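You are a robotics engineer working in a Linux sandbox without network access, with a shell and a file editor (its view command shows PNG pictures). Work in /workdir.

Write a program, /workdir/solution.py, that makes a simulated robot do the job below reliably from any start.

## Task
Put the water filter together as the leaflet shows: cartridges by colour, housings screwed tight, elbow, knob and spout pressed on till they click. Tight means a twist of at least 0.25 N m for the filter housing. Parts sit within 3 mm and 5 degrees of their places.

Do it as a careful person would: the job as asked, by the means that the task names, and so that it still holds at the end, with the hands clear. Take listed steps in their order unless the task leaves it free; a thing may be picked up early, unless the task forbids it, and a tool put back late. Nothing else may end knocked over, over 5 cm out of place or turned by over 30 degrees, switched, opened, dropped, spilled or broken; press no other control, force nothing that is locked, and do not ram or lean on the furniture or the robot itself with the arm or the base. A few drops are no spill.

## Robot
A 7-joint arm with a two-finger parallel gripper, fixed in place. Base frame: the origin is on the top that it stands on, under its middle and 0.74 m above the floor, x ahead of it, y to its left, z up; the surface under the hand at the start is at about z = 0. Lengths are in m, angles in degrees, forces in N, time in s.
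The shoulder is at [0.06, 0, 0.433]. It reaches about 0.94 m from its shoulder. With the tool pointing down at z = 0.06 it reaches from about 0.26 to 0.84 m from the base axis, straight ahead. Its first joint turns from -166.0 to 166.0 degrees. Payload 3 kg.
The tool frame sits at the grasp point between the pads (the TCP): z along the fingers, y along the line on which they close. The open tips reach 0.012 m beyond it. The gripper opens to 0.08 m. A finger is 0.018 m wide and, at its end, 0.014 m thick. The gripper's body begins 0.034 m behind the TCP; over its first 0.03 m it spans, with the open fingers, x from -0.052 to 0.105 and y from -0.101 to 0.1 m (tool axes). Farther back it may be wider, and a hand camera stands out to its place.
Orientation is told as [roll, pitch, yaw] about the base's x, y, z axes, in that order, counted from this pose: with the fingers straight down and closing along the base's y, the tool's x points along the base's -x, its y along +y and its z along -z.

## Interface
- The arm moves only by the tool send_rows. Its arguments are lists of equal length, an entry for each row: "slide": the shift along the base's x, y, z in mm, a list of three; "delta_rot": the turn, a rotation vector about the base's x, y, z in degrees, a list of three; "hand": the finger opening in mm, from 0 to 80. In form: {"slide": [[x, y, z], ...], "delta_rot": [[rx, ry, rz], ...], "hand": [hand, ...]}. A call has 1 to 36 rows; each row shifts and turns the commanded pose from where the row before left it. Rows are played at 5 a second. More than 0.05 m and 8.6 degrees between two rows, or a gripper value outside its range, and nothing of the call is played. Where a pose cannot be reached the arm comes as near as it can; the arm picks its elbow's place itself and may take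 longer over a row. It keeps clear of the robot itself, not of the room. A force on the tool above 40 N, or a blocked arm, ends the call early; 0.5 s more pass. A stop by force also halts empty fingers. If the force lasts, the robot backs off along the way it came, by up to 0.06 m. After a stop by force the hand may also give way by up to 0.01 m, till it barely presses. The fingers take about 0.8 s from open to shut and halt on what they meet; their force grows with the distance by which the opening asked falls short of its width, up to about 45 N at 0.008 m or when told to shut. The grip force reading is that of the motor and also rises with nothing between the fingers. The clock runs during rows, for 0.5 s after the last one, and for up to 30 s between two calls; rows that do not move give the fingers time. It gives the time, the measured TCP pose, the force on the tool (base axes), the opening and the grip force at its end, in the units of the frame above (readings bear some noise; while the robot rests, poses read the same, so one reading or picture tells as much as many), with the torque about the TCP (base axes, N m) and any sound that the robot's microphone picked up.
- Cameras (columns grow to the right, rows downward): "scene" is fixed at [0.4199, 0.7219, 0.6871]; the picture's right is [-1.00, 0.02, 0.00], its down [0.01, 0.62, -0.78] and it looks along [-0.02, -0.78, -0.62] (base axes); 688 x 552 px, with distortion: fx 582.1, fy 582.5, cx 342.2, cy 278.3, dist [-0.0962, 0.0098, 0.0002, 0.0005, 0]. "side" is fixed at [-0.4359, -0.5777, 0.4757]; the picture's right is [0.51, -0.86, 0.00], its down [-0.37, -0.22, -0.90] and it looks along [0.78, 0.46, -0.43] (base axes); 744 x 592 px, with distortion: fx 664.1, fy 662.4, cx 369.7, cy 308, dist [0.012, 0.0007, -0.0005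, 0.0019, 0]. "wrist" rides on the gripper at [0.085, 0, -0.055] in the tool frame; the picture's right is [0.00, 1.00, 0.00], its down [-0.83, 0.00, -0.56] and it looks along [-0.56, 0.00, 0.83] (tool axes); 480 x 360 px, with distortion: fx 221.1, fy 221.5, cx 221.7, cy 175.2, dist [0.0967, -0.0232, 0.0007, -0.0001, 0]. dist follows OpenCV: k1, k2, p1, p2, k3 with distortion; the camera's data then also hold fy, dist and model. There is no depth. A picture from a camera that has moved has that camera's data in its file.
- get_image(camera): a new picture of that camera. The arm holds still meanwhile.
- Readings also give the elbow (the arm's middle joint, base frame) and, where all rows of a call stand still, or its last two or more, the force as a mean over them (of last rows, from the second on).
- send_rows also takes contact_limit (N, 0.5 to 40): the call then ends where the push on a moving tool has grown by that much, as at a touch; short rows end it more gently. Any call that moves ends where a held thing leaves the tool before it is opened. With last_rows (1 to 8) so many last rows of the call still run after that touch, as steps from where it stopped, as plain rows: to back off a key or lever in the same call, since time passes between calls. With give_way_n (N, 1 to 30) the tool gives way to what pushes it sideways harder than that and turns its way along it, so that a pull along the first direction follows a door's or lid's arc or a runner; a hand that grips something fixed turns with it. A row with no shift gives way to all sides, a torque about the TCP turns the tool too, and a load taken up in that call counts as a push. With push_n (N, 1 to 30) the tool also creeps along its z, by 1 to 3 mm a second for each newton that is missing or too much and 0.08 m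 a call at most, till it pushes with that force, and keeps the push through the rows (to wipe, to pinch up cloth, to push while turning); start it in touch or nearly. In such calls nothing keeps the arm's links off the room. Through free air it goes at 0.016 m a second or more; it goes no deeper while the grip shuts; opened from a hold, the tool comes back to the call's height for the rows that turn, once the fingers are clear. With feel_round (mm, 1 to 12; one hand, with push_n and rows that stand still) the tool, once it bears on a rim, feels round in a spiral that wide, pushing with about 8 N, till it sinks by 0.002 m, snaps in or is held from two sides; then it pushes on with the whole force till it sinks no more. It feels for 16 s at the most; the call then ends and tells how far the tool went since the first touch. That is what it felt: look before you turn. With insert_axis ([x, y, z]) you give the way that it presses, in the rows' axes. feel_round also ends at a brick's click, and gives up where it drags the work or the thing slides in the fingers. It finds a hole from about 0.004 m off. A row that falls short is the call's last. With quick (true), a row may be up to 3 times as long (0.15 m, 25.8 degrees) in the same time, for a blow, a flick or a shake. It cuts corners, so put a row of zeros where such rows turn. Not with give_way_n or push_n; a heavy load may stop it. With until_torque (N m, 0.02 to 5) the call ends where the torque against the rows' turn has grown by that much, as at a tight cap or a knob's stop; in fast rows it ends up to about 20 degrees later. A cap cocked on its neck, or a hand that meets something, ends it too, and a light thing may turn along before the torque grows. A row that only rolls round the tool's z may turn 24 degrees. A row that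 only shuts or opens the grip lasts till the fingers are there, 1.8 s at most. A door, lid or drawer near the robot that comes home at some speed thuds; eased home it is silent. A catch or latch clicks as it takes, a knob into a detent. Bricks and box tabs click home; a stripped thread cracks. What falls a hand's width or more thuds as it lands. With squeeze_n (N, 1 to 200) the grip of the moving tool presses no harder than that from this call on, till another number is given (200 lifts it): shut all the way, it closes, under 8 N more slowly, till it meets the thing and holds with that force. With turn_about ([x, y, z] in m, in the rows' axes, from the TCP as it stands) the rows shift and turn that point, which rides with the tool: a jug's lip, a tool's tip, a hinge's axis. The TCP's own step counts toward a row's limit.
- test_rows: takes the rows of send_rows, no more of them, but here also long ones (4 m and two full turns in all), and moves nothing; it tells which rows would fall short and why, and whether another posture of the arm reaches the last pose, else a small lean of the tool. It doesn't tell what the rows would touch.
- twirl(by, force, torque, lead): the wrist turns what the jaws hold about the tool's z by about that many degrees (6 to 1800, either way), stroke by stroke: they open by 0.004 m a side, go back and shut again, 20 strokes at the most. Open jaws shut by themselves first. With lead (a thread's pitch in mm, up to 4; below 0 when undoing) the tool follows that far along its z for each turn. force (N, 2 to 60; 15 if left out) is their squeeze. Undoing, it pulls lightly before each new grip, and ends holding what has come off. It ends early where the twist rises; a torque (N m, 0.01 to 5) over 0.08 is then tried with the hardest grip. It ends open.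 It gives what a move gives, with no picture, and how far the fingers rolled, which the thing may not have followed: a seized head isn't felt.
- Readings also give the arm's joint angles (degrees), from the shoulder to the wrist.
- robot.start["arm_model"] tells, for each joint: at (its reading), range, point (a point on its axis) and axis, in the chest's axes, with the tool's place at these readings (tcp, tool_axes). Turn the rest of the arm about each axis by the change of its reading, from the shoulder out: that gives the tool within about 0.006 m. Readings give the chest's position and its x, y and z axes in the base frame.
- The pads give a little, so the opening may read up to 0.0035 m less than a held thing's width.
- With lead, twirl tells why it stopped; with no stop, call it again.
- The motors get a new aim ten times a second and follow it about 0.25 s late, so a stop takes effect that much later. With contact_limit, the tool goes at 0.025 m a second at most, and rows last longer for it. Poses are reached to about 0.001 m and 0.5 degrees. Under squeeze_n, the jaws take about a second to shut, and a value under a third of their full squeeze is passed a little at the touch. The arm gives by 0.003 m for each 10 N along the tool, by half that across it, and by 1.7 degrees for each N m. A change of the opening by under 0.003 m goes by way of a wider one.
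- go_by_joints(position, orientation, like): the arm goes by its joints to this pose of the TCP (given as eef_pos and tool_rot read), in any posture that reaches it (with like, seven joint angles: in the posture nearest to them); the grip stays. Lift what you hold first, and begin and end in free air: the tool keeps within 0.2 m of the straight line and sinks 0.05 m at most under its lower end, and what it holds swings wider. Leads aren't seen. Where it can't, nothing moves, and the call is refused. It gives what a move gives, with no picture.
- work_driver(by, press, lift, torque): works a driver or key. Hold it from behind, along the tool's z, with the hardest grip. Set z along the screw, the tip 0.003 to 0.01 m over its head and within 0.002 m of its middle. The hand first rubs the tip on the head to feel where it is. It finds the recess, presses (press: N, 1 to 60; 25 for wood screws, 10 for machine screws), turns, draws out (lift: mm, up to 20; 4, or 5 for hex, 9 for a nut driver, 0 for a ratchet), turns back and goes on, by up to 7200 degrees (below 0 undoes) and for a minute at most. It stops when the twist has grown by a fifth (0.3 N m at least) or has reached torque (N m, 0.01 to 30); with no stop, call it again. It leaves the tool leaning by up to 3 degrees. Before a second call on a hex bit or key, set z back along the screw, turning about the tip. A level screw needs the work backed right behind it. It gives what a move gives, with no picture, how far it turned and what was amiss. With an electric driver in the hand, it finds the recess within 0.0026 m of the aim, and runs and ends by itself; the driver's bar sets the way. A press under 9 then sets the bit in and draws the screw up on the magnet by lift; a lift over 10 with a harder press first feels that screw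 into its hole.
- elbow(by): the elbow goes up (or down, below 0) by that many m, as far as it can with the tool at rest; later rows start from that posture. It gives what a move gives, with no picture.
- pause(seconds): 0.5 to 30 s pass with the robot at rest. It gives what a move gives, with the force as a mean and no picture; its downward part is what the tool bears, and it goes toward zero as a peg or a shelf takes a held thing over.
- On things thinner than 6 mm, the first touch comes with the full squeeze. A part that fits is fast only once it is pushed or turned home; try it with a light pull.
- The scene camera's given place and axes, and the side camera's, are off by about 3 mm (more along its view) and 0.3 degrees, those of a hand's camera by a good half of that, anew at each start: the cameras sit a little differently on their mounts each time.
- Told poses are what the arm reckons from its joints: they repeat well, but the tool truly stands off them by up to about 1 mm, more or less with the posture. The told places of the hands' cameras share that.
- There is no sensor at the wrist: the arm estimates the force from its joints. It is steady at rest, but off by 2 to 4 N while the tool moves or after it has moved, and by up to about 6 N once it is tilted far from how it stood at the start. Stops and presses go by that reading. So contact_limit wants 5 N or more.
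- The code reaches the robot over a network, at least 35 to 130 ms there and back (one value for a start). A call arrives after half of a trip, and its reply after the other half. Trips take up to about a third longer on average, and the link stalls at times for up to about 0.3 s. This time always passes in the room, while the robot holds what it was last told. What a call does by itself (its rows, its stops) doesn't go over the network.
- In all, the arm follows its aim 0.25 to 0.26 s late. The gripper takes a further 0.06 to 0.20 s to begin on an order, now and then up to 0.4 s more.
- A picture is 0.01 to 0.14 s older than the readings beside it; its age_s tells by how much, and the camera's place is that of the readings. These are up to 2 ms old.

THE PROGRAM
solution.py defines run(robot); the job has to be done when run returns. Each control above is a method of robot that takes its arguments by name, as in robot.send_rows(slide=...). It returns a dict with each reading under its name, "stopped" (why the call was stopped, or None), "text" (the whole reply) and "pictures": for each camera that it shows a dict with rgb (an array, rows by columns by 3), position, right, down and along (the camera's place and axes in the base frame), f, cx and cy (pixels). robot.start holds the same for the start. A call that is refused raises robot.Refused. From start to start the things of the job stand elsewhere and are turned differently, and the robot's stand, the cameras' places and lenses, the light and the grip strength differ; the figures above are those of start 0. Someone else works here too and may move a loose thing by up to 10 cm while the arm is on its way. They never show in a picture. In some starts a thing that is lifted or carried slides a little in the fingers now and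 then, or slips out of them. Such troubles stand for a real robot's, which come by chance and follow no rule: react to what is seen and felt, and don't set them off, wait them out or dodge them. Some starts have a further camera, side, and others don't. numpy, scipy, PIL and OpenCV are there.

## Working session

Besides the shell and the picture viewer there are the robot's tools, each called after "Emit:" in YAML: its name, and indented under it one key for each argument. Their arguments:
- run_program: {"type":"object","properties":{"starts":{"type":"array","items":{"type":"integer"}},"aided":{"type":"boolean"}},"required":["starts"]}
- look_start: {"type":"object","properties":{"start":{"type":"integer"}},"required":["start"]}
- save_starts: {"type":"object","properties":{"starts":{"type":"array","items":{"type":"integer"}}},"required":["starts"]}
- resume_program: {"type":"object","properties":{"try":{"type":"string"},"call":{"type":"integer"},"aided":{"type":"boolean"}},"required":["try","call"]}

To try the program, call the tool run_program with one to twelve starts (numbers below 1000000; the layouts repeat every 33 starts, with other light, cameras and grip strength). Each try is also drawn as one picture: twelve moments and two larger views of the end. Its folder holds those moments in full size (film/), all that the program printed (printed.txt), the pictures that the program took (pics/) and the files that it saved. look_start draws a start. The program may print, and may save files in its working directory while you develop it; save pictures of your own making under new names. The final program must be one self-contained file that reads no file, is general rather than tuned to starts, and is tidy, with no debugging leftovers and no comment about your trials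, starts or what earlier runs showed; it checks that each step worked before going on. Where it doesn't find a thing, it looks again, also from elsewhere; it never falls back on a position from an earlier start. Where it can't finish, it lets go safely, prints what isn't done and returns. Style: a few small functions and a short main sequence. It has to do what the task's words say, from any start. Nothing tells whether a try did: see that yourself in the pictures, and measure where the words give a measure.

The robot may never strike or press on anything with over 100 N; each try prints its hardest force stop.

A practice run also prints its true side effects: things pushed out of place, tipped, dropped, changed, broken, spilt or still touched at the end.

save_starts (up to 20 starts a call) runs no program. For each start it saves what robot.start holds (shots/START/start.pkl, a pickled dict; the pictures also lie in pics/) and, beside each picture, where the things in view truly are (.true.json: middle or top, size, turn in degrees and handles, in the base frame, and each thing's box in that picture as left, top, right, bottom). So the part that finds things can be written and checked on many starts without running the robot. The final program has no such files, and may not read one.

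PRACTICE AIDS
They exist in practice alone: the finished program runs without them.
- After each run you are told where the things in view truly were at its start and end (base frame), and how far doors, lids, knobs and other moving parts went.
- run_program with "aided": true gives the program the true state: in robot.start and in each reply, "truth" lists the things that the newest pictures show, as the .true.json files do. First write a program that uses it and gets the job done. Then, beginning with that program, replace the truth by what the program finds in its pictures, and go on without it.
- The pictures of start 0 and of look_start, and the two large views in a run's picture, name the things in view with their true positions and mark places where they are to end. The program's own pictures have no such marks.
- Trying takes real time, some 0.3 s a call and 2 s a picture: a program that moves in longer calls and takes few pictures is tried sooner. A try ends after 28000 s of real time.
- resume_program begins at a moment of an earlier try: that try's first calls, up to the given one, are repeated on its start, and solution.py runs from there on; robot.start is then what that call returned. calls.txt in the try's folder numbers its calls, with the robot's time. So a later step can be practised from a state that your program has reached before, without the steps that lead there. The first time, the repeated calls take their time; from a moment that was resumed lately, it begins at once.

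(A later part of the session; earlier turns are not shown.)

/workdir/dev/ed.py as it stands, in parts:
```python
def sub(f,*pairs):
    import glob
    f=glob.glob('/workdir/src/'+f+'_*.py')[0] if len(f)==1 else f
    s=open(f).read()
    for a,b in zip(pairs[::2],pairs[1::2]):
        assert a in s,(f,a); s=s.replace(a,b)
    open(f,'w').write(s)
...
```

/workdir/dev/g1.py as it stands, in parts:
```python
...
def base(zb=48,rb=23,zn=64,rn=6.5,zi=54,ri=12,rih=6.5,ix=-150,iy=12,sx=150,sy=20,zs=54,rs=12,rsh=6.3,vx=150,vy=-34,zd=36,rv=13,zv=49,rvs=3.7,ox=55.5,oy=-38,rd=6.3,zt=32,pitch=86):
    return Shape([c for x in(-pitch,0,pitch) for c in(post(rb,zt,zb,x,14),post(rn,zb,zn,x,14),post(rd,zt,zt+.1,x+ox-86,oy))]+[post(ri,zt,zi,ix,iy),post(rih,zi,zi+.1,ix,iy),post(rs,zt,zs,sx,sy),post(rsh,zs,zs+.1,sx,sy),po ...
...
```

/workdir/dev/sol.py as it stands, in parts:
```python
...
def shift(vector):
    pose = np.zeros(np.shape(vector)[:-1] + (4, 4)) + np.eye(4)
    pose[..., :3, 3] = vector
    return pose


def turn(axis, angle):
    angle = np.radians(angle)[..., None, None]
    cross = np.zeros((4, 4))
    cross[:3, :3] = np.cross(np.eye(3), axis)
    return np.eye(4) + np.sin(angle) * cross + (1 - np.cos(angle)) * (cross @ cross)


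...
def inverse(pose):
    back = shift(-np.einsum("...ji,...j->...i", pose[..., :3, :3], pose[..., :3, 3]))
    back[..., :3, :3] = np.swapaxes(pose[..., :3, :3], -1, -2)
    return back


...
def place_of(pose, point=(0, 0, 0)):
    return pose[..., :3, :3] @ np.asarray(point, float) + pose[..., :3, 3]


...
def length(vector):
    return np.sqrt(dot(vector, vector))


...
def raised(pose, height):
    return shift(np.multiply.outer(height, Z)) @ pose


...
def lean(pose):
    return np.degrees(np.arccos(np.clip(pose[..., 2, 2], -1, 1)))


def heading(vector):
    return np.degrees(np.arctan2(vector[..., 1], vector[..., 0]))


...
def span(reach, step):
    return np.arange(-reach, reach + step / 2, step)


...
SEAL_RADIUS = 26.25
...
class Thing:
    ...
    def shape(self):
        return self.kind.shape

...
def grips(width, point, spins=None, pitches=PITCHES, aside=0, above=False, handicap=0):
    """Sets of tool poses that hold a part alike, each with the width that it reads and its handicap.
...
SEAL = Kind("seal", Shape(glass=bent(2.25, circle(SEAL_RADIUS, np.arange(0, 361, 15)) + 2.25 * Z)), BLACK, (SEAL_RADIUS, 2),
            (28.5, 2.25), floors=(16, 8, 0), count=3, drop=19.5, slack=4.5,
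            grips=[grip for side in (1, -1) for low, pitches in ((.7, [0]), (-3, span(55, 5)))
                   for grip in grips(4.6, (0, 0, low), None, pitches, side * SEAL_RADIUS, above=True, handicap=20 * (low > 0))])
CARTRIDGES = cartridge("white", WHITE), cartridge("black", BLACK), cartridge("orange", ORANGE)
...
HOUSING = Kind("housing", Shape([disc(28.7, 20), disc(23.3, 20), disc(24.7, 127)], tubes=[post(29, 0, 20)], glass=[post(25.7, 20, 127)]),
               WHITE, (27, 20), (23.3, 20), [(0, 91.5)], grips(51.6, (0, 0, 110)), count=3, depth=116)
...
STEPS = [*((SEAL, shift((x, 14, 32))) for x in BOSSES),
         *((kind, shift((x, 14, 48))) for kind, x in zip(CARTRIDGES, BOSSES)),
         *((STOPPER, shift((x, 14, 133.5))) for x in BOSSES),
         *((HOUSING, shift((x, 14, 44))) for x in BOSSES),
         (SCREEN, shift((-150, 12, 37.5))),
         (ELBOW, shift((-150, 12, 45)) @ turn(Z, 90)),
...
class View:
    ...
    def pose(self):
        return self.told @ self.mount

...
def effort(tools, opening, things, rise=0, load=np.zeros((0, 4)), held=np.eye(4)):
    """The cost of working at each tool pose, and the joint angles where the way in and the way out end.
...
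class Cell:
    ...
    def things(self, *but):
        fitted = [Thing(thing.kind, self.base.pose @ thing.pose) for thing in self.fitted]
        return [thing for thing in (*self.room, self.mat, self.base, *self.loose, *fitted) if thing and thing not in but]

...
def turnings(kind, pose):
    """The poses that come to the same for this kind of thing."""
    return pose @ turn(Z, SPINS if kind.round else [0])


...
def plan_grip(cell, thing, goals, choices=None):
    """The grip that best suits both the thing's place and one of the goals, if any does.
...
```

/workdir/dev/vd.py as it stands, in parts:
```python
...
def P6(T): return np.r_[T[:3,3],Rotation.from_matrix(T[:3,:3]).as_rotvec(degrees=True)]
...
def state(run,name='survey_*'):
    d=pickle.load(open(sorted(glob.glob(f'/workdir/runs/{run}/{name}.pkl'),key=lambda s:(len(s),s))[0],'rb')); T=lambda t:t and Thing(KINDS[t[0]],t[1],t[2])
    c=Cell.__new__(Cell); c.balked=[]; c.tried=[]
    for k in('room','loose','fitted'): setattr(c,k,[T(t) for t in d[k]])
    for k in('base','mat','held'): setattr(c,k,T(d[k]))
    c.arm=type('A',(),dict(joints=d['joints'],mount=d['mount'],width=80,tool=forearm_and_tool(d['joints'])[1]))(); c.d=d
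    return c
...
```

```bash
cd /workdir && cat dev/mk.py dev/rec.py dev/sum.sh dev/lay.py dev/p1.py dev/q6.py dev/ed.py; ls dev; ls
```

```text
"""builds /workdir/solution.py: mk.py [dev BODYFILE | final]"""
import sys,glob
src=''.join(open(f).read() for f in sorted(glob.glob('/workdir/src/?_*.py')))
if sys.argv[1]=='final': open('/workdir/solution.py','w').write(src)
else:
    body=open(sys.argv[2]).read() if len(sys.argv)>2 else 'S.run(R)'
    open('/workdir/solution.py','w').write(open('/workdir/dev/rec.py').read()+f'''
SRC={src!r}
def run(robot):
    S=load(SRC); R,st=wrap(S,robot)
    try: exec({body!r},dict(S.__dict__,S=S,R=R,st=st,robot=robot,pickle=pickle))
    except Exception as e: st.log(traceback.format_exc()); print('crash',repr(e)[:100])
    st.log('real time %.0f cpu %.0f'%(time.time()-st.t0,time.process_time()))
''')
"""dev wrapper: logs calls and saves views"""
import sys,pickle,time,traceback,types,os,copy
import numpy as np
def load(src):
    m=types.ModuleType('sol'); sys.modules['sol']=m; exec(compile(src,'sol.py','exec'),m.__dict__); return m
def J(v,f='%.1f'): return ' '.join(f%x for x in np.ravel(v))
def wrap(S,robot):
    f=open('log.txt','w'); st=types.SimpleNamespace(n=0,truth=robot.start.get('truth'),t0=time.time(),clock=0,calls=0,cell=None,troubles=0,most=7,limit=2700)
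    def log(*a): print('%6.1f'%st.clock,*a,file=f,flush=True)
    def P(T): return J(T[:3,3])+' lean %.1f yaw %.1f'%(min(S.lean(T),180-S.lean(T)) if T[2,2]<-.3 else S.lean(T),S.heading(T[:3,1])-90)
    S.log=log; S.P=P
    class R:
        Refused=robot.Refused; start=robot.start
        def __getattr__(s,name):
            def call(**kw):
                st.calls+=1
                if time.time()-st.t0>st.limit: raise RuntimeError('dev time')
                try: r=getattr(robot,name)(**kw)
                except robot.Refused as e: log('REFUSED',name,str(e)[:200]); raise
                if r.get('truth'): st.truth=r['truth']
                if name=='get_image':
                    st.n+=1; a=st.cell.arm
                    pickle.dump(dict(r['pictures']['wrist'],tool=a.tool,width=a.width,mount=a.mount.copy(),truth=r.get('truth')),open(f'w_{st.n:03d}.pkl','wb')); log(f'#{st.calls} view',st.n)
                elif name=='test_rows':
                    if 'every row' not in r['text']: log('TEST',r['text'][:200].replace('\n','|'))
                else:
                    st.clock=r['clock']
                    ex=[l.replace('the commanded pose is now the measured one','').replace('the force on the tool','F')[:150] for l in r['text'].split('\n') if l.split(':')[0] not in('clock','eef_pos','tool_rot','contact_force','ft_torque','gripper_width','finger_force','joint angles','elbow','chest position','chest axes') and not l.startswith(('joints allow','stops so far','mean force'))]
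                    what=J(np.sum(kw['slide'],0))+' n%d'%len(kw['slide']) if name=='send_rows' else 'dq %.0f'%np.abs(np.array(r['joint angles'])-kw['like']).max() if name=='go_by_joints' else str(kw)
                    log(f'#{st.calls}',name[:4],what,'| p',J(np.array(r['eef_pos'])*1000),'r',J(r['tool_rot'],'%.0f'),'F',J(r['contact_force'],'%.0f'),'w %.1f'%(r['gripper_width']*1000),*ex)
                return r
            return call
    init=S.Cell.__init__
    def init2(s,r): init(s,r); st.cell=s
    S.Cell.__init__=init2
    ti=S.Trouble.__init__
    def ti2(s,*a):
        log('TROUBLE',*a); Exception.__init__(s,*a); st.troubles+=1
        if st.troubles>st.most: raise RuntimeError('dev stop')
    S.Trouble.__init__=ti2
    def state(name):
        c=st.cell; d=lambda t:t and (t.kind.name,t.pose.copy(),t.likeness)
        pickle.dump(dict(room=[d(t) for t in c.room],base=d(c.base),mat=d(c.mat),held=d(c.held),loose=[d(t) for t in c.loose],fitted=[d(t) for t in c.fitted],mount=c.arm.mount.copy(),joints=c.arm.joints,calls=st.calls,n=st.n),open(name+'.pkl','wb'))
    def show(x):
        if isinstance(x,S.Thing): return f'<{x.kind.name} {P(x.pose)} L{x.likeness:.2f}>'
        if isinstance(x,S.Kind): return x.name
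        if isinstance(x,np.ndarray): return P(x) if x.shape==(4,4) else J(x) if x.size<8 else ''
        if isinstance(x,(float,np.floating)): return '%.2f'%x
        if isinstance(x,(bool,int,str,np.bool_)): return str(x)
        if isinstance(x,tuple): return ' '.join(map(show,x))
        return ''
    def trace(name,after=None):
        if not hasattr(S,name): return
        fn=getattr(S,name)
        def g(*a,**k):
            t=time.process_time(); r=fn(*a,**k); log('>>',name,*map(show,a),'->',show(r),'(%.0fs)'%(time.process_time()-t))
            if after: after()
            return r
        setattr(S,name,g)
    def parts():
        for t in st.cell.loose: log('     ',show(t))
    trace('refit_held',lambda:log('   held',J(S.difference(np.eye(4),st.cell.held.pose)[:3]),'lean',P(st.cell.arm.tool@st.cell.held.pose))); trace('refit_base',lambda:log('   base',P(st.cell.base.pose))); trace('find_parts',parts); trace('find_base'); trace('find_leaflet'); trace('find_wall'); trace('turned_about'); trace('calibrate',lambda:log('mount',J(S.difference(np.eye(4),st.cell.arm.mount),'%.2f')))
    trace('survey',lambda:state('survey_%d'%st.calls))
    for n in('plan_grip','plan_seat','refit','seated_error','better_place','move_base','tighten','pick','set_in','scrutinise','is_seated','lower','coax_seal','make_room','find_again','set_down','back_off','reposition','free_spot','follow_base','press'): trace(n)
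    trace('fit',lambda:(state('fit_%02d'%len(st.cell.fitted)),log('   TRUE',*[t['name'][-9:]+' '+J(np.array(t['centre'])*1000,'%.0f') for t in st.truth or () if np.hypot(*(np.array(t['centre'])*1000-st.cell.base.pose[:3,3])[:2])<170])))
    st.state=state; st.log=log
    return R(),st
for r in /workdir/runs/$1*; do echo "== $(basename $r) fitted $(ls $r | grep -c fit_) $(grep -o 'real time.*' $r/log.txt)"; grep -E "TROUBLE|Error|>> (reposition|coax)|left the|slip|thud|crack|pop" $r/log.txt | cut -c1-130; done
from vd import *
def pose_of(t,zoff=None):
    return shift(np.array(t['centre'])*1000*(1,1,0))@turn(Z,t['yaw'])
def layout(i):
    T=truth(i); g=lambda n:[t for t in T if n in t['name']]
    seals=np.array([t['centre'] for t in g('seal')])*1000; sp=g('spout')
    yaw=g('seal')[0]['yaw']
    if len(seals)<3: return None
    mid=seals.mean(0)*(1,1,0)
    mats=[shift(mid)@turn(Z,yaw+a) for a in (0,180,90,-90)]
    P=np.array((sp or g('screen'))[0]['centre'])*1000
    mat=min(mats,key=lambda m:length((place_of(m,(91,105,0))-P)[:2])+10*np.abs(apply(inverse(m),seals)[:,0]).max())
    return mat,T
if __name__=='__main__':
    D={}
    for i in range(33):
        r=layout(i)
        if not r: print(i,'no'); continue
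        mat,T=r
        for t in T: D.setdefault(t['name'].split()[-1],[]).append(np.r_[apply(inverse(mat),[np.array(t['centre'])*1000])[0,:2],(t['yaw']-heading(mat[:3,0])+180)%360-180])
        D.setdefault('robot',[]).append(np.r_[place_of(inverse(mat))[:2],-heading(mat[:3,0])])
    for k,v in D.items(): print(k,len(v),np.min(v,0).round(),np.max(v,0).round())
    for run in ['017_start1']+['018_start%d'%s for s in (0,3,9,14,20,26)]:
        c=state(run); print(run,[P6(inverse(c.mat.pose)@t.pose)[[0,1,5]].round() for t in c.room[2:]+[c.base]])
def cell_of(i):
    mat,T=layout(i); c=Cell.__new__(Cell); c.balked=[]; c.fitted=[]; c.held=c.focus=None; c.loose=[]
    c.mat=Thing(MAT,mat); c.arm=type('A',(),dict(width=80))()
    for t in T:
        n=t['name']; p=np.array(t['centre'])*1000; foot=t['foot_top_z'][0]*1000
        if 'base' in n: c.base=Thing(BASE,pose_of(t)); continue
        kind=[k for k in PARTS if k.name.split()[0] in n and ('seal' in n)==(k is SEAL) and ('stopper' in n)==(k is STOPPER)][0]
        if kind is SPOUT: pose=mat@shift(SPOUT_HOLDER)@turn(Z,180)
        elif t['tilt']>60:
            R=rests(kind,kind.tumbles[:1],kind.shape.middle); R=R[(np.abs(place_of(R,kind.shape.middle)[:,:2])<.1).all(1)&(R[:,2,3]<R[:,2,3].min()+1)]
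            pose=shift(p*(1,1,0))@turn(Z,t['yaw'])@R[0]
        else:
            pose=shift(p*(1,1,0)+Z*(16 if kind is SEAL else 8*(foot>4)))@turn(Z,t['yaw']+90)@shift(-9*X*(kind is ELBOW))
        c.loose.append(Thing(kind,pose))
    pts=np.vstack([apply(inverse(mat),apply(c.base.pose,grid((-175,0,175),(-58,58),[0])))]+[apply(inverse(mat),[t.middle])+(0,25,0) for t in c.loose])
    y=max(190,pts[np.abs(pts[:,0]+230)<230,1].max()+15)
    c.room=[Thing(STAND,np.eye(4)),Thing(COLUMN,np.eye(4)),Thing(LEAFLET,mat@shift((-230,y,0))@turn(Z,88)@turn(Y,30)),Thing(WALL,mat@shift((0,max(405,y+190),0)))]
    return c
def why(c,tools,opening,things,rise=12,load=np.zeros((0,4)),held=np.eye(4)):
    come,leave=way_in(tools),way_out(tools,rise)
    f=gaps(come,finger_balls(opening),things).min((1,2)); h=gaps(np.concatenate([come,leave],1),HAND_BALLS,things).min((1,2))
    l=gaps(leave[:,2:]@held[...,None,:,:],load,things).min((1,2),initial=99)
    s,j=postures(np.stack([come[:,-1],leave[:,-1],tools],1)); a=arm_crowding(np.nan_to_num(j),things).max(1)
    return np.c_[f>.3,h>3,l>2,s<100,a<100]
def topmap(c,extra=(),size=400,mid=(250,0),half=620):
    im=np.full((size,size,3),255,np.uint8); px=lambda p:np.stack([size/2-(p[...,1]-mid[1])/half*size/2,size/2-(p[...,0]-mid[0])/half*size/2],-1).astype(np.int32)
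    for t in [*c.things(),*extra]:
        col=(255,0,0) if t in extra else (0,0,0) if t.kind not in PARTS else (0,0,255) if not t.kind.tall else (0,150,0)
        for lo,hi in t.shape.boxes:
            cv2.polylines(im,[px(apply(t.pose,[(lo[0],lo[1],0),(hi[0],lo[1],0),(hi[0],hi[1],0),(lo[0],hi[1],0)]))],True,col)
        for b in t.shape.balls:
            if t.kind is not COLUMN: cv2.circle(im,tuple(px(place_of(t.pose,b[:3])).tolist()),int(b[3]/half*size/2),col)
    cv2.circle(im,tuple(px(SHOULDER).tolist()),int(300/half*size/2),(200,200,200))
    return im
from lay import *
import time,sol
def fence(c):
    places = [apply(c.base.pose, grid((-175, 175), (-58, 58), [0])), apply(c.mat.pose, MAT.shape.edges[0])]
    c.fence = ConvexHull(np.vstack(places + [thing.middle for thing in c.loose])[:, :2]).equations
def plan_all(c,only=None):
    fence(c); out=[]; t0=time.process_time()
    def pick(cell,thing,plan,views):
        if not plan: raise Trouble('NOGRIP '+thing.kind.name)
        a=180-lean(thing.pose@plan[0]); c.t=thing; c.g=plan[0]; c.w=plan[1]
        if a>35: out.append('%s@%.0f'%(thing.kind.name[:3],a))
    def set_down(cell,goals):
        t=c.t; k=cheapest(c,goals@c.g,c.w+8,c.things(t),t.kind.depth+12,t.shape.balls,inverse(c.g))[1]
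        out.append('moved %s %.0f lean %.0f'%(t.kind.name,length((t.pose-goals[k])[:3,3]),lean(goals[k]))); t.pose=goals[k] if lean(goals[k])>20 else shift(goals[k][:3,3]*(1,1,0))@turn(Z,heading(goals[k][:3,0])); return t
    sol.pick=pick; sol.set_down=set_down; sol.locate=lambda c,t:[]
    way=better_place(c)
    if way is not None:
        out.append(str(P6(inverse(c.base.pose)@way[-1])[[0,1,5]].round())+' %.0fs'%(time.process_time()-t0))
        try:
            for t in in_the_way(c,way): reposition(c,t,[],[Thing(BASE,p) for p in way])
            pick(c,c.base,plan_grip(c,c.base,way[-1:]),[])
        except Trouble as e: out.append(str(e))
        c.base.pose=way[-1]
    for kind,seat in STEPS:
        T=[t for t in c.loose if t.kind is kind]
        if T:
            t=min(T,key=lambda t:length(t.middle-SHOULDER))
            try:
                if "K" not in os.environ or kind.name in os.environ["K"]: fetch(c,t,[],turnings(kind,raised(c.base.pose@seat,kind.drop)))
            except Trouble as e: out.append(str(e))
            c.loose.remove(t)
        if kind is SEAL:
            n=sum(effort(c.base.pose@seat@shift(19*Z)@turn(Z,a+np.add.outer([0,180],span(20,20)).ravel())@DOWN,64,c.things())[0].min()>=100 for a in range(0,180,15))
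            if n: out.append('cx%d'%n)
        c.fitted.append(Thing(kind,seat))
        if kind is HOUSING:
            e=effort(c.base.pose@raised(seat,107)@turn(Z,SPINS)@DOWN,63,c.things())[0]
            if (e>=100).any(): out.append('tw %.0f/%d'%(e.min(),(e>=100).sum()))
    return ' | '.join(out)+' (%.0fs)'%(time.process_time()-t0)
if __name__=='__main__':
    for a in sys.argv[1:]: print(a,plan_all(cell_of(int(a)) if a.isdigit() else state(a)),flush=True)
from vd import *
c=state('021_start69'); c.base.pose=shift((209,332,0))@turn(Z,-59)
t=min([t for t in c.loose if t.kind is SEAL],key=lambda t:length(t.middle)); c.loose=[u for u in c.loose if u.kind is not HOUSING]
th=c.things(t)
for poses,w,h in SEAL.grips:
    T=t.pose@poses; T=T[(gaps(way_in(T),finger_balls(w+11),th).min((1,2))>.3)&(T[:,0,2]<-.6)]
    for A in T:
        way=np.concatenate([way_in(A),way_out(A,12)]); G=np.array([gaps(way,HAND_BALLS,[u],-100).min(0) for u in th]); i,b=np.unravel_index(G.argmin(),G.shape)
        if G.min()>-9: print(round(180-lean(A)),place_of(A).round(),round(heading(A[:3,1])-90),[(th[i].kind.name,round(G[i].min()),HAND_BALLS[G[i].argmin()].tolist()) for i in np.flatnonzero(G.min(1)<3)])
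def sub(f,*pairs):
    import glob
    f=glob.glob('/workdir/src/'+f+'_*.py')[0] if len(f)==1 else f
    s=open(f).read()
    for a,b in zip(pairs[::2],pairs[1::2]):
        assert a in s,(f,a); s=s.replace(a,b)
    open(f,'w').write(s)
def between(f,a,b,new):
    import glob
    f=glob.glob('/workdir/src/'+f+'_*.py')[0]; s=open(f).read(); i=s.index(a); j=s.index(b,i+1) if b else len(s)
    open(f,'w').write(s[:i]+new+s[j:])
__pycache__
aid.py
aid2.py
b_survey.py
d1.py
ed.py
g1.py
g2.py
g3.py
g4.py
g5.py
g6.py
g7.py
g8.py
kin.py
kin2.py
l1.py
lay.py
lib.py
m1.pkl
m1.py
m2.py
m3.py
m4.py
meas.py
mk.py
mon.sh
mot.py
mounts.pkl
mv.py
p1.py
p2.py
prof.py
q1.py
q2.py
q3.py
q4.py
q5.py
q6.py
q7.py
rec.py
sheet.py
show.py
sol.py
sum.sh
t.py
t1.py
t2.py
t3.py
tl.py
v1.py
vd.py
x1.py
x2.py
x3.py
dev
pics
runs
shots
solution.py
src
start0
tmp
```

```bash
cd /workdir/dev && python3 mk.py dev && cat vd.py sol.py | head -70 && timeout 300 python3 q6.py | cut -c1-260 | head -50
```

```text
import sys,glob,pickle,json,re,os
def source(): return ''.join(open(f).read() for f in sorted(glob.glob('/workdir/src/?_*.py')))
open('/workdir/dev/sol.py','w').write(source())
from sol import *
import sol
from lib import tile,save,truth
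np.set_printoptions(precision=2,suppress=True,linewidth=170)
def old(run,pat,mount=None,opening=80):
    mount=np.eye(4) if mount is None else mount; V=[]
    for f in sorted(glob.glob(f'/workdir/runs/{run}/v_*.pkl')):
        if re.search(pat,f.split('/')[-1]):
            d=pickle.load(open(f,'rb')); T=shift(d['p']*1000); T[:3,:3]=d['Rt']
            v=View(d,T,opening,mount); v.raw=d['rgb']; v.truth=d.get('truth'); V.append(v)
    return V
def draw(v,items,P,half,size=300,gain=1.3,others=()):
    P=np.array(P,float); e=place_of(v.pose); a=unit(P-e); D=length(P-e)
    u=unit(-v.pose[:3,0]+a*(a@v.pose[:3,0])); w=np.cross(a,u); g=(np.arange(size)+.5)/size*2*half-half
    px=v.project(P+g[None,:,None]*u+g[:,None,None]*w).astype(np.float32)
    im=cv2.convertScaleAbs(cv2.remap(getattr(v,'raw',v.rgb),px,None,cv2.INTER_CUBIC),alpha=gain); im[sample(v.open,px)<.5,1]//=2
    for k,(shape,pose) in enumerate(items):
        l,_,_,sh=v.outline(shape,pose,others); q=apply(pose,l[sh])-e; q=q*(D/(q@a))[:,None]
        for x,y in zip(q@u,q@w):
            x,y=int((x+half)/half/2*size),int((y+half)/half/2*size)
            if 0<=x<size-1 and 0<=y<size-1: im[y:y+2,x:x+2]=[(255,0,0),(0,255,0)][k%2]
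    return im
def show(ims,cols): save('/workdir/tmp/a.png',tile(ims,cols))
def P6(T): return np.r_[T[:3,3],Rotation.from_matrix(T[:3,:3]).as_rotvec(degrees=True)]
def dims(make,p0,cases,reaches=(3,2,2,1.5,1.5,1.5),sig=2):
    """cases: (pose, views, spread); fits the shape's numbers"""
    names=list(p0); x0=np.array([p0[k] for k in names],float); x=x0.copy(); poses=[c[0] for c in cases]
    for reach in reaches:
        S=make(**dict(zip(names,x))); SS=[]
        for i in range(len(x)):
            for h in(.01,-.01):
                s=make(**dict(zip(names,x+h*np.eye(len(x))[i])))
                if len(s.edges[0])==len(S.edges[0]): SS.append((s,h)); break
        J=[];r=[];w=[]; n=len(x)+6*len(cases)
        for c,(p,V,spread) in enumerate(cases):
            ax=shift(place_of(poses[c],S.middle))
            for v in V:
                l,px,nr,sh=v.outline(S,poses[c])
                if not sh.any(): continue
                o,cl=nearest_edges(v,px[sh],nr[sh],reach); j=np.zeros((len(px),n))
                for i,(s,h) in enumerate(SS): j[:,i]=((v.project(apply(poses[c],s.outline(apply(inverse(poses[c]),[place_of(v.pose)]))[0]))-px)*nr).sum(1)/h*sig
                for i in range(6): j[:,len(x)+6*c+i]=((v.project(apply(ax@twist(np.eye(6)[i]*.01*spread[i])@inverse(ax)@poses[c],l))-px)*nr).sum(1)/.01
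                J.append(j[sh]);r.append(o);w.append(cl)
        J=np.vstack(J);r=np.concatenate(r);w=np.concatenate(w); st=np.zeros(n)
        for sc in(reach/2,reach/3,reach/4):
            W=J.T*(w/(1+((r-J@st)/sc)**2)); st=np.linalg.solve(W@J+np.eye(n),W@r-np.r_[(x-x0)/sig,np.zeros(n-len(x))])
        x+=st[:len(x)]*sig
        for c,(p,V,spread) in enumerate(cases):
            ax=shift(place_of(poses[c],S.middle)); poses[c]=ax@twist(st[len(x)+6*c:][:6]*spread)@inverse(ax)@poses[c]
    print({k:round(float(a),1) for k,a in zip(names,x)},'res',np.median(np.abs(r[w>.3])).round(2),len(r))
    return dict(zip(names,x)),poses
def views(run,a=1,b=999,mount=None):
    V=[]; fs=sorted(glob.glob(f'/workdir/runs/{run}/w_*.pkl'))
    if mount is None: mount=pickle.load(open(fs[-1],'rb'))['mount']
    for f in fs:
        n=int(f[-7:-4])
        if a<=n<=b:
            d=pickle.load(open(f,'rb')); v=View(d,d['tool'],d['width'],mount); v.raw=d['rgb']; v.truth=d.get('truth'); v.n=n; v.width=d['width']; V.append(v)
    return V
KINDS={k.name:k for k in (*PARTS,BASE,MAT,LEAFLET,WALL,STAND,COLUMN)}
def state(run,name='survey_*'):
    d=pickle.load(open(sorted(glob.glob(f'/workdir/runs/{run}/{name}.pkl'),key=lambda s:(len(s),s))[0],'rb')); T=lambda t:t and Thing(KINDS[t[0]],t[1],t[2])
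    c=Cell.__new__(Cell); c.balked=[]; c.tried=[]
    for k in('room','loose','fitted'): setattr(c,k,[T(t) for t in d[k]])
    for k in('base','mat','held'): setattr(c,k,T(d[k]))
    c.arm=type('A',(),dict(joints=d['joints'],mount=d['mount'],width=80,tool=forearm_and_tool(d['joints'])[1]))(); c.d=d
    return c
45 [184.  24.  28.] -10 [('robot', -6, [95.0, -5.0, -58.0, 14.0]), ('spout', 0, [0.0, 0.0, -205.0, 60.0])]
50 [180.  25.  28.] 0 [('robot', -1, [95.0, -5.0, -58.0, 14.0]), ('mat', 0, [-42.0, 0.0, -57.0, 16.0]), ('seal', -3, [-42.0, 0.0, -57.0, 16.0])]
50 [175.  25.  28.] 10 [('robot', -5, [95.0, -5.0, -58.0, 14.0]), ('mat', 2, [-42.0, 0.0, -57.0, 16.0])]
55 [175.  25.  28.] 10 [('mat', -4, [-42.0, 0.0, -57.0, 16.0]), ('seal', 1, [-42.0, 0.0, -57.0, 16.0])]
55 [171.  24.  28.] 20 [('robot', 0, [95.0, 5.0, -58.0, 14.0])]
55 [171.  24.  28.] -160 [('mat', -2, [80.0, 5.0, -58.0, 14.0])]
50 [171.  24.  28.] -160 [('stand', 0, [0.0, -82.0, -56.0, 23.0]), ('mat', -1, [80.0, 5.0, -58.0, 14.0])]
45 [171.  24.  28.] -160 [('stand', -3, [0.0, -82.0, -56.0, 23.0]), ('mat', 0, [80.0, 5.0, -58.0, 14.0])]
40 [170.  24.  28.] -160 [('stand', -7, [0.0, -82.0, -56.0, 23.0])]
45 [185. -27.  28.] 10 [('robot', -4, [95.0, 5.0, -58.0, 14.0])]
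50 [185. -27.  28.] 10 [('mat', 1, [-42.0, 0.0, -57.0, 16.0]), ('spout', -3, [0.0, 0.0, -205.0, 60.0]), ('seal', 0, [-42.0, 0.0, -57.0, 16.0])]
55 [185. -27.  28.] 10 [('mat', -6, [-42.0, 0.0, -57.0, 16.0]), ('spout', -6, [0.0, 0.0, -205.0, 60.0]), ('seal', 0, [-62.0, 0.0, -127.0, 30.0]), ('seal', -5, [-42.0, 0.0, -57.0, 16.0])]
```

```bash
cd /workdir/dev && python3 - <<'E'
from ed import *
sub('b','''grips=[grip for side in (1, -1) for low, pitches in ((.7, [0]), (-3, span(55, 5)))
                   for grip in grips(4.6, (0, 0, low), None, pitches, side * SEAL_RADIUS, above=True, handicap=20 * (low > 0))])''','''grips=[grip for side in (1, -1) for low, handicap in ((-3, 0), (.5, 25))
                   for grip in grips(4.6, (0, 0, low), None, span(55, 5), side * SEAL_RADIUS, above=True, handicap=handicap)])''')
E
cat > q8.py <<'E'
from vd import *
import time
c=state('021_start69'); c.base.pose=shift((209,332,0))@turn(Z,-59)
t=min([t for t in c.loose if t.kind is SEAL],key=lambda t:length(t.middle)); c.loose=[u for u in c.loose if u.kind is not HOUSING]
print(P6(t.pose),P6(c.mat.pose))
for rem in (0,1):
    if rem: c.loose=[u for u in c.loose if u.kind is not SEAL or u is t]
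    th=c.things(t)
    for poses,w,h in SEAL.grips:
        cost,_=effort(t.pose@poses,w+11,th,12,SEAL.shape.balls,inverse(poses))
        for k in np.flatnonzero(cost<100):
            A=t.pose@poses[k]; print(rem,h,round(180-lean(A)),place_of(A).round(),round(heading(A[:3,1])-90),cost[k].round(1))
    t0=time.time(); p=plan_grip(c,t,turnings(SEAL,raised(c.base.pose@STEPS[0][1],SEAL.drop))); print(p and P6(t.pose@p[0]),time.time()-t0)
E
python3 q8.py
```

```text
[177.76  -1.45  16.     0.     0.    -9.54] [265.02  -1.66   0.     0.     0.   -89.93]
0 25 45 [193. -23.  32.] 30 8.8
[ 192.89  -23.01   31.77   35.69 -131.09   14.78] 3.756662368774414
1 25 30 [188. -26.  32.] -160 11.1
1 25 30 [188.  23.  32.] -200 11.1
1 25 45 [193. -23.  32.] 30 8.8
1 25 50 [193. -23.  32.] 30 8.4
[ 187.95   22.78   31.8  -166.71   28.71   44.67] 3.6534228324890137
```

```bash
cd /workdir/dev && sed -i 's/st.most=7/st.most=7/; s/limit=2700/limit=3600/' rec.py && python3 mk.py dev && df -h /workdir | tail -1 && du -sh /workdir/runs
```

```text
/dev/vda        252G  5.1G   77G   7% /
3.6G	/workdir/runs
```

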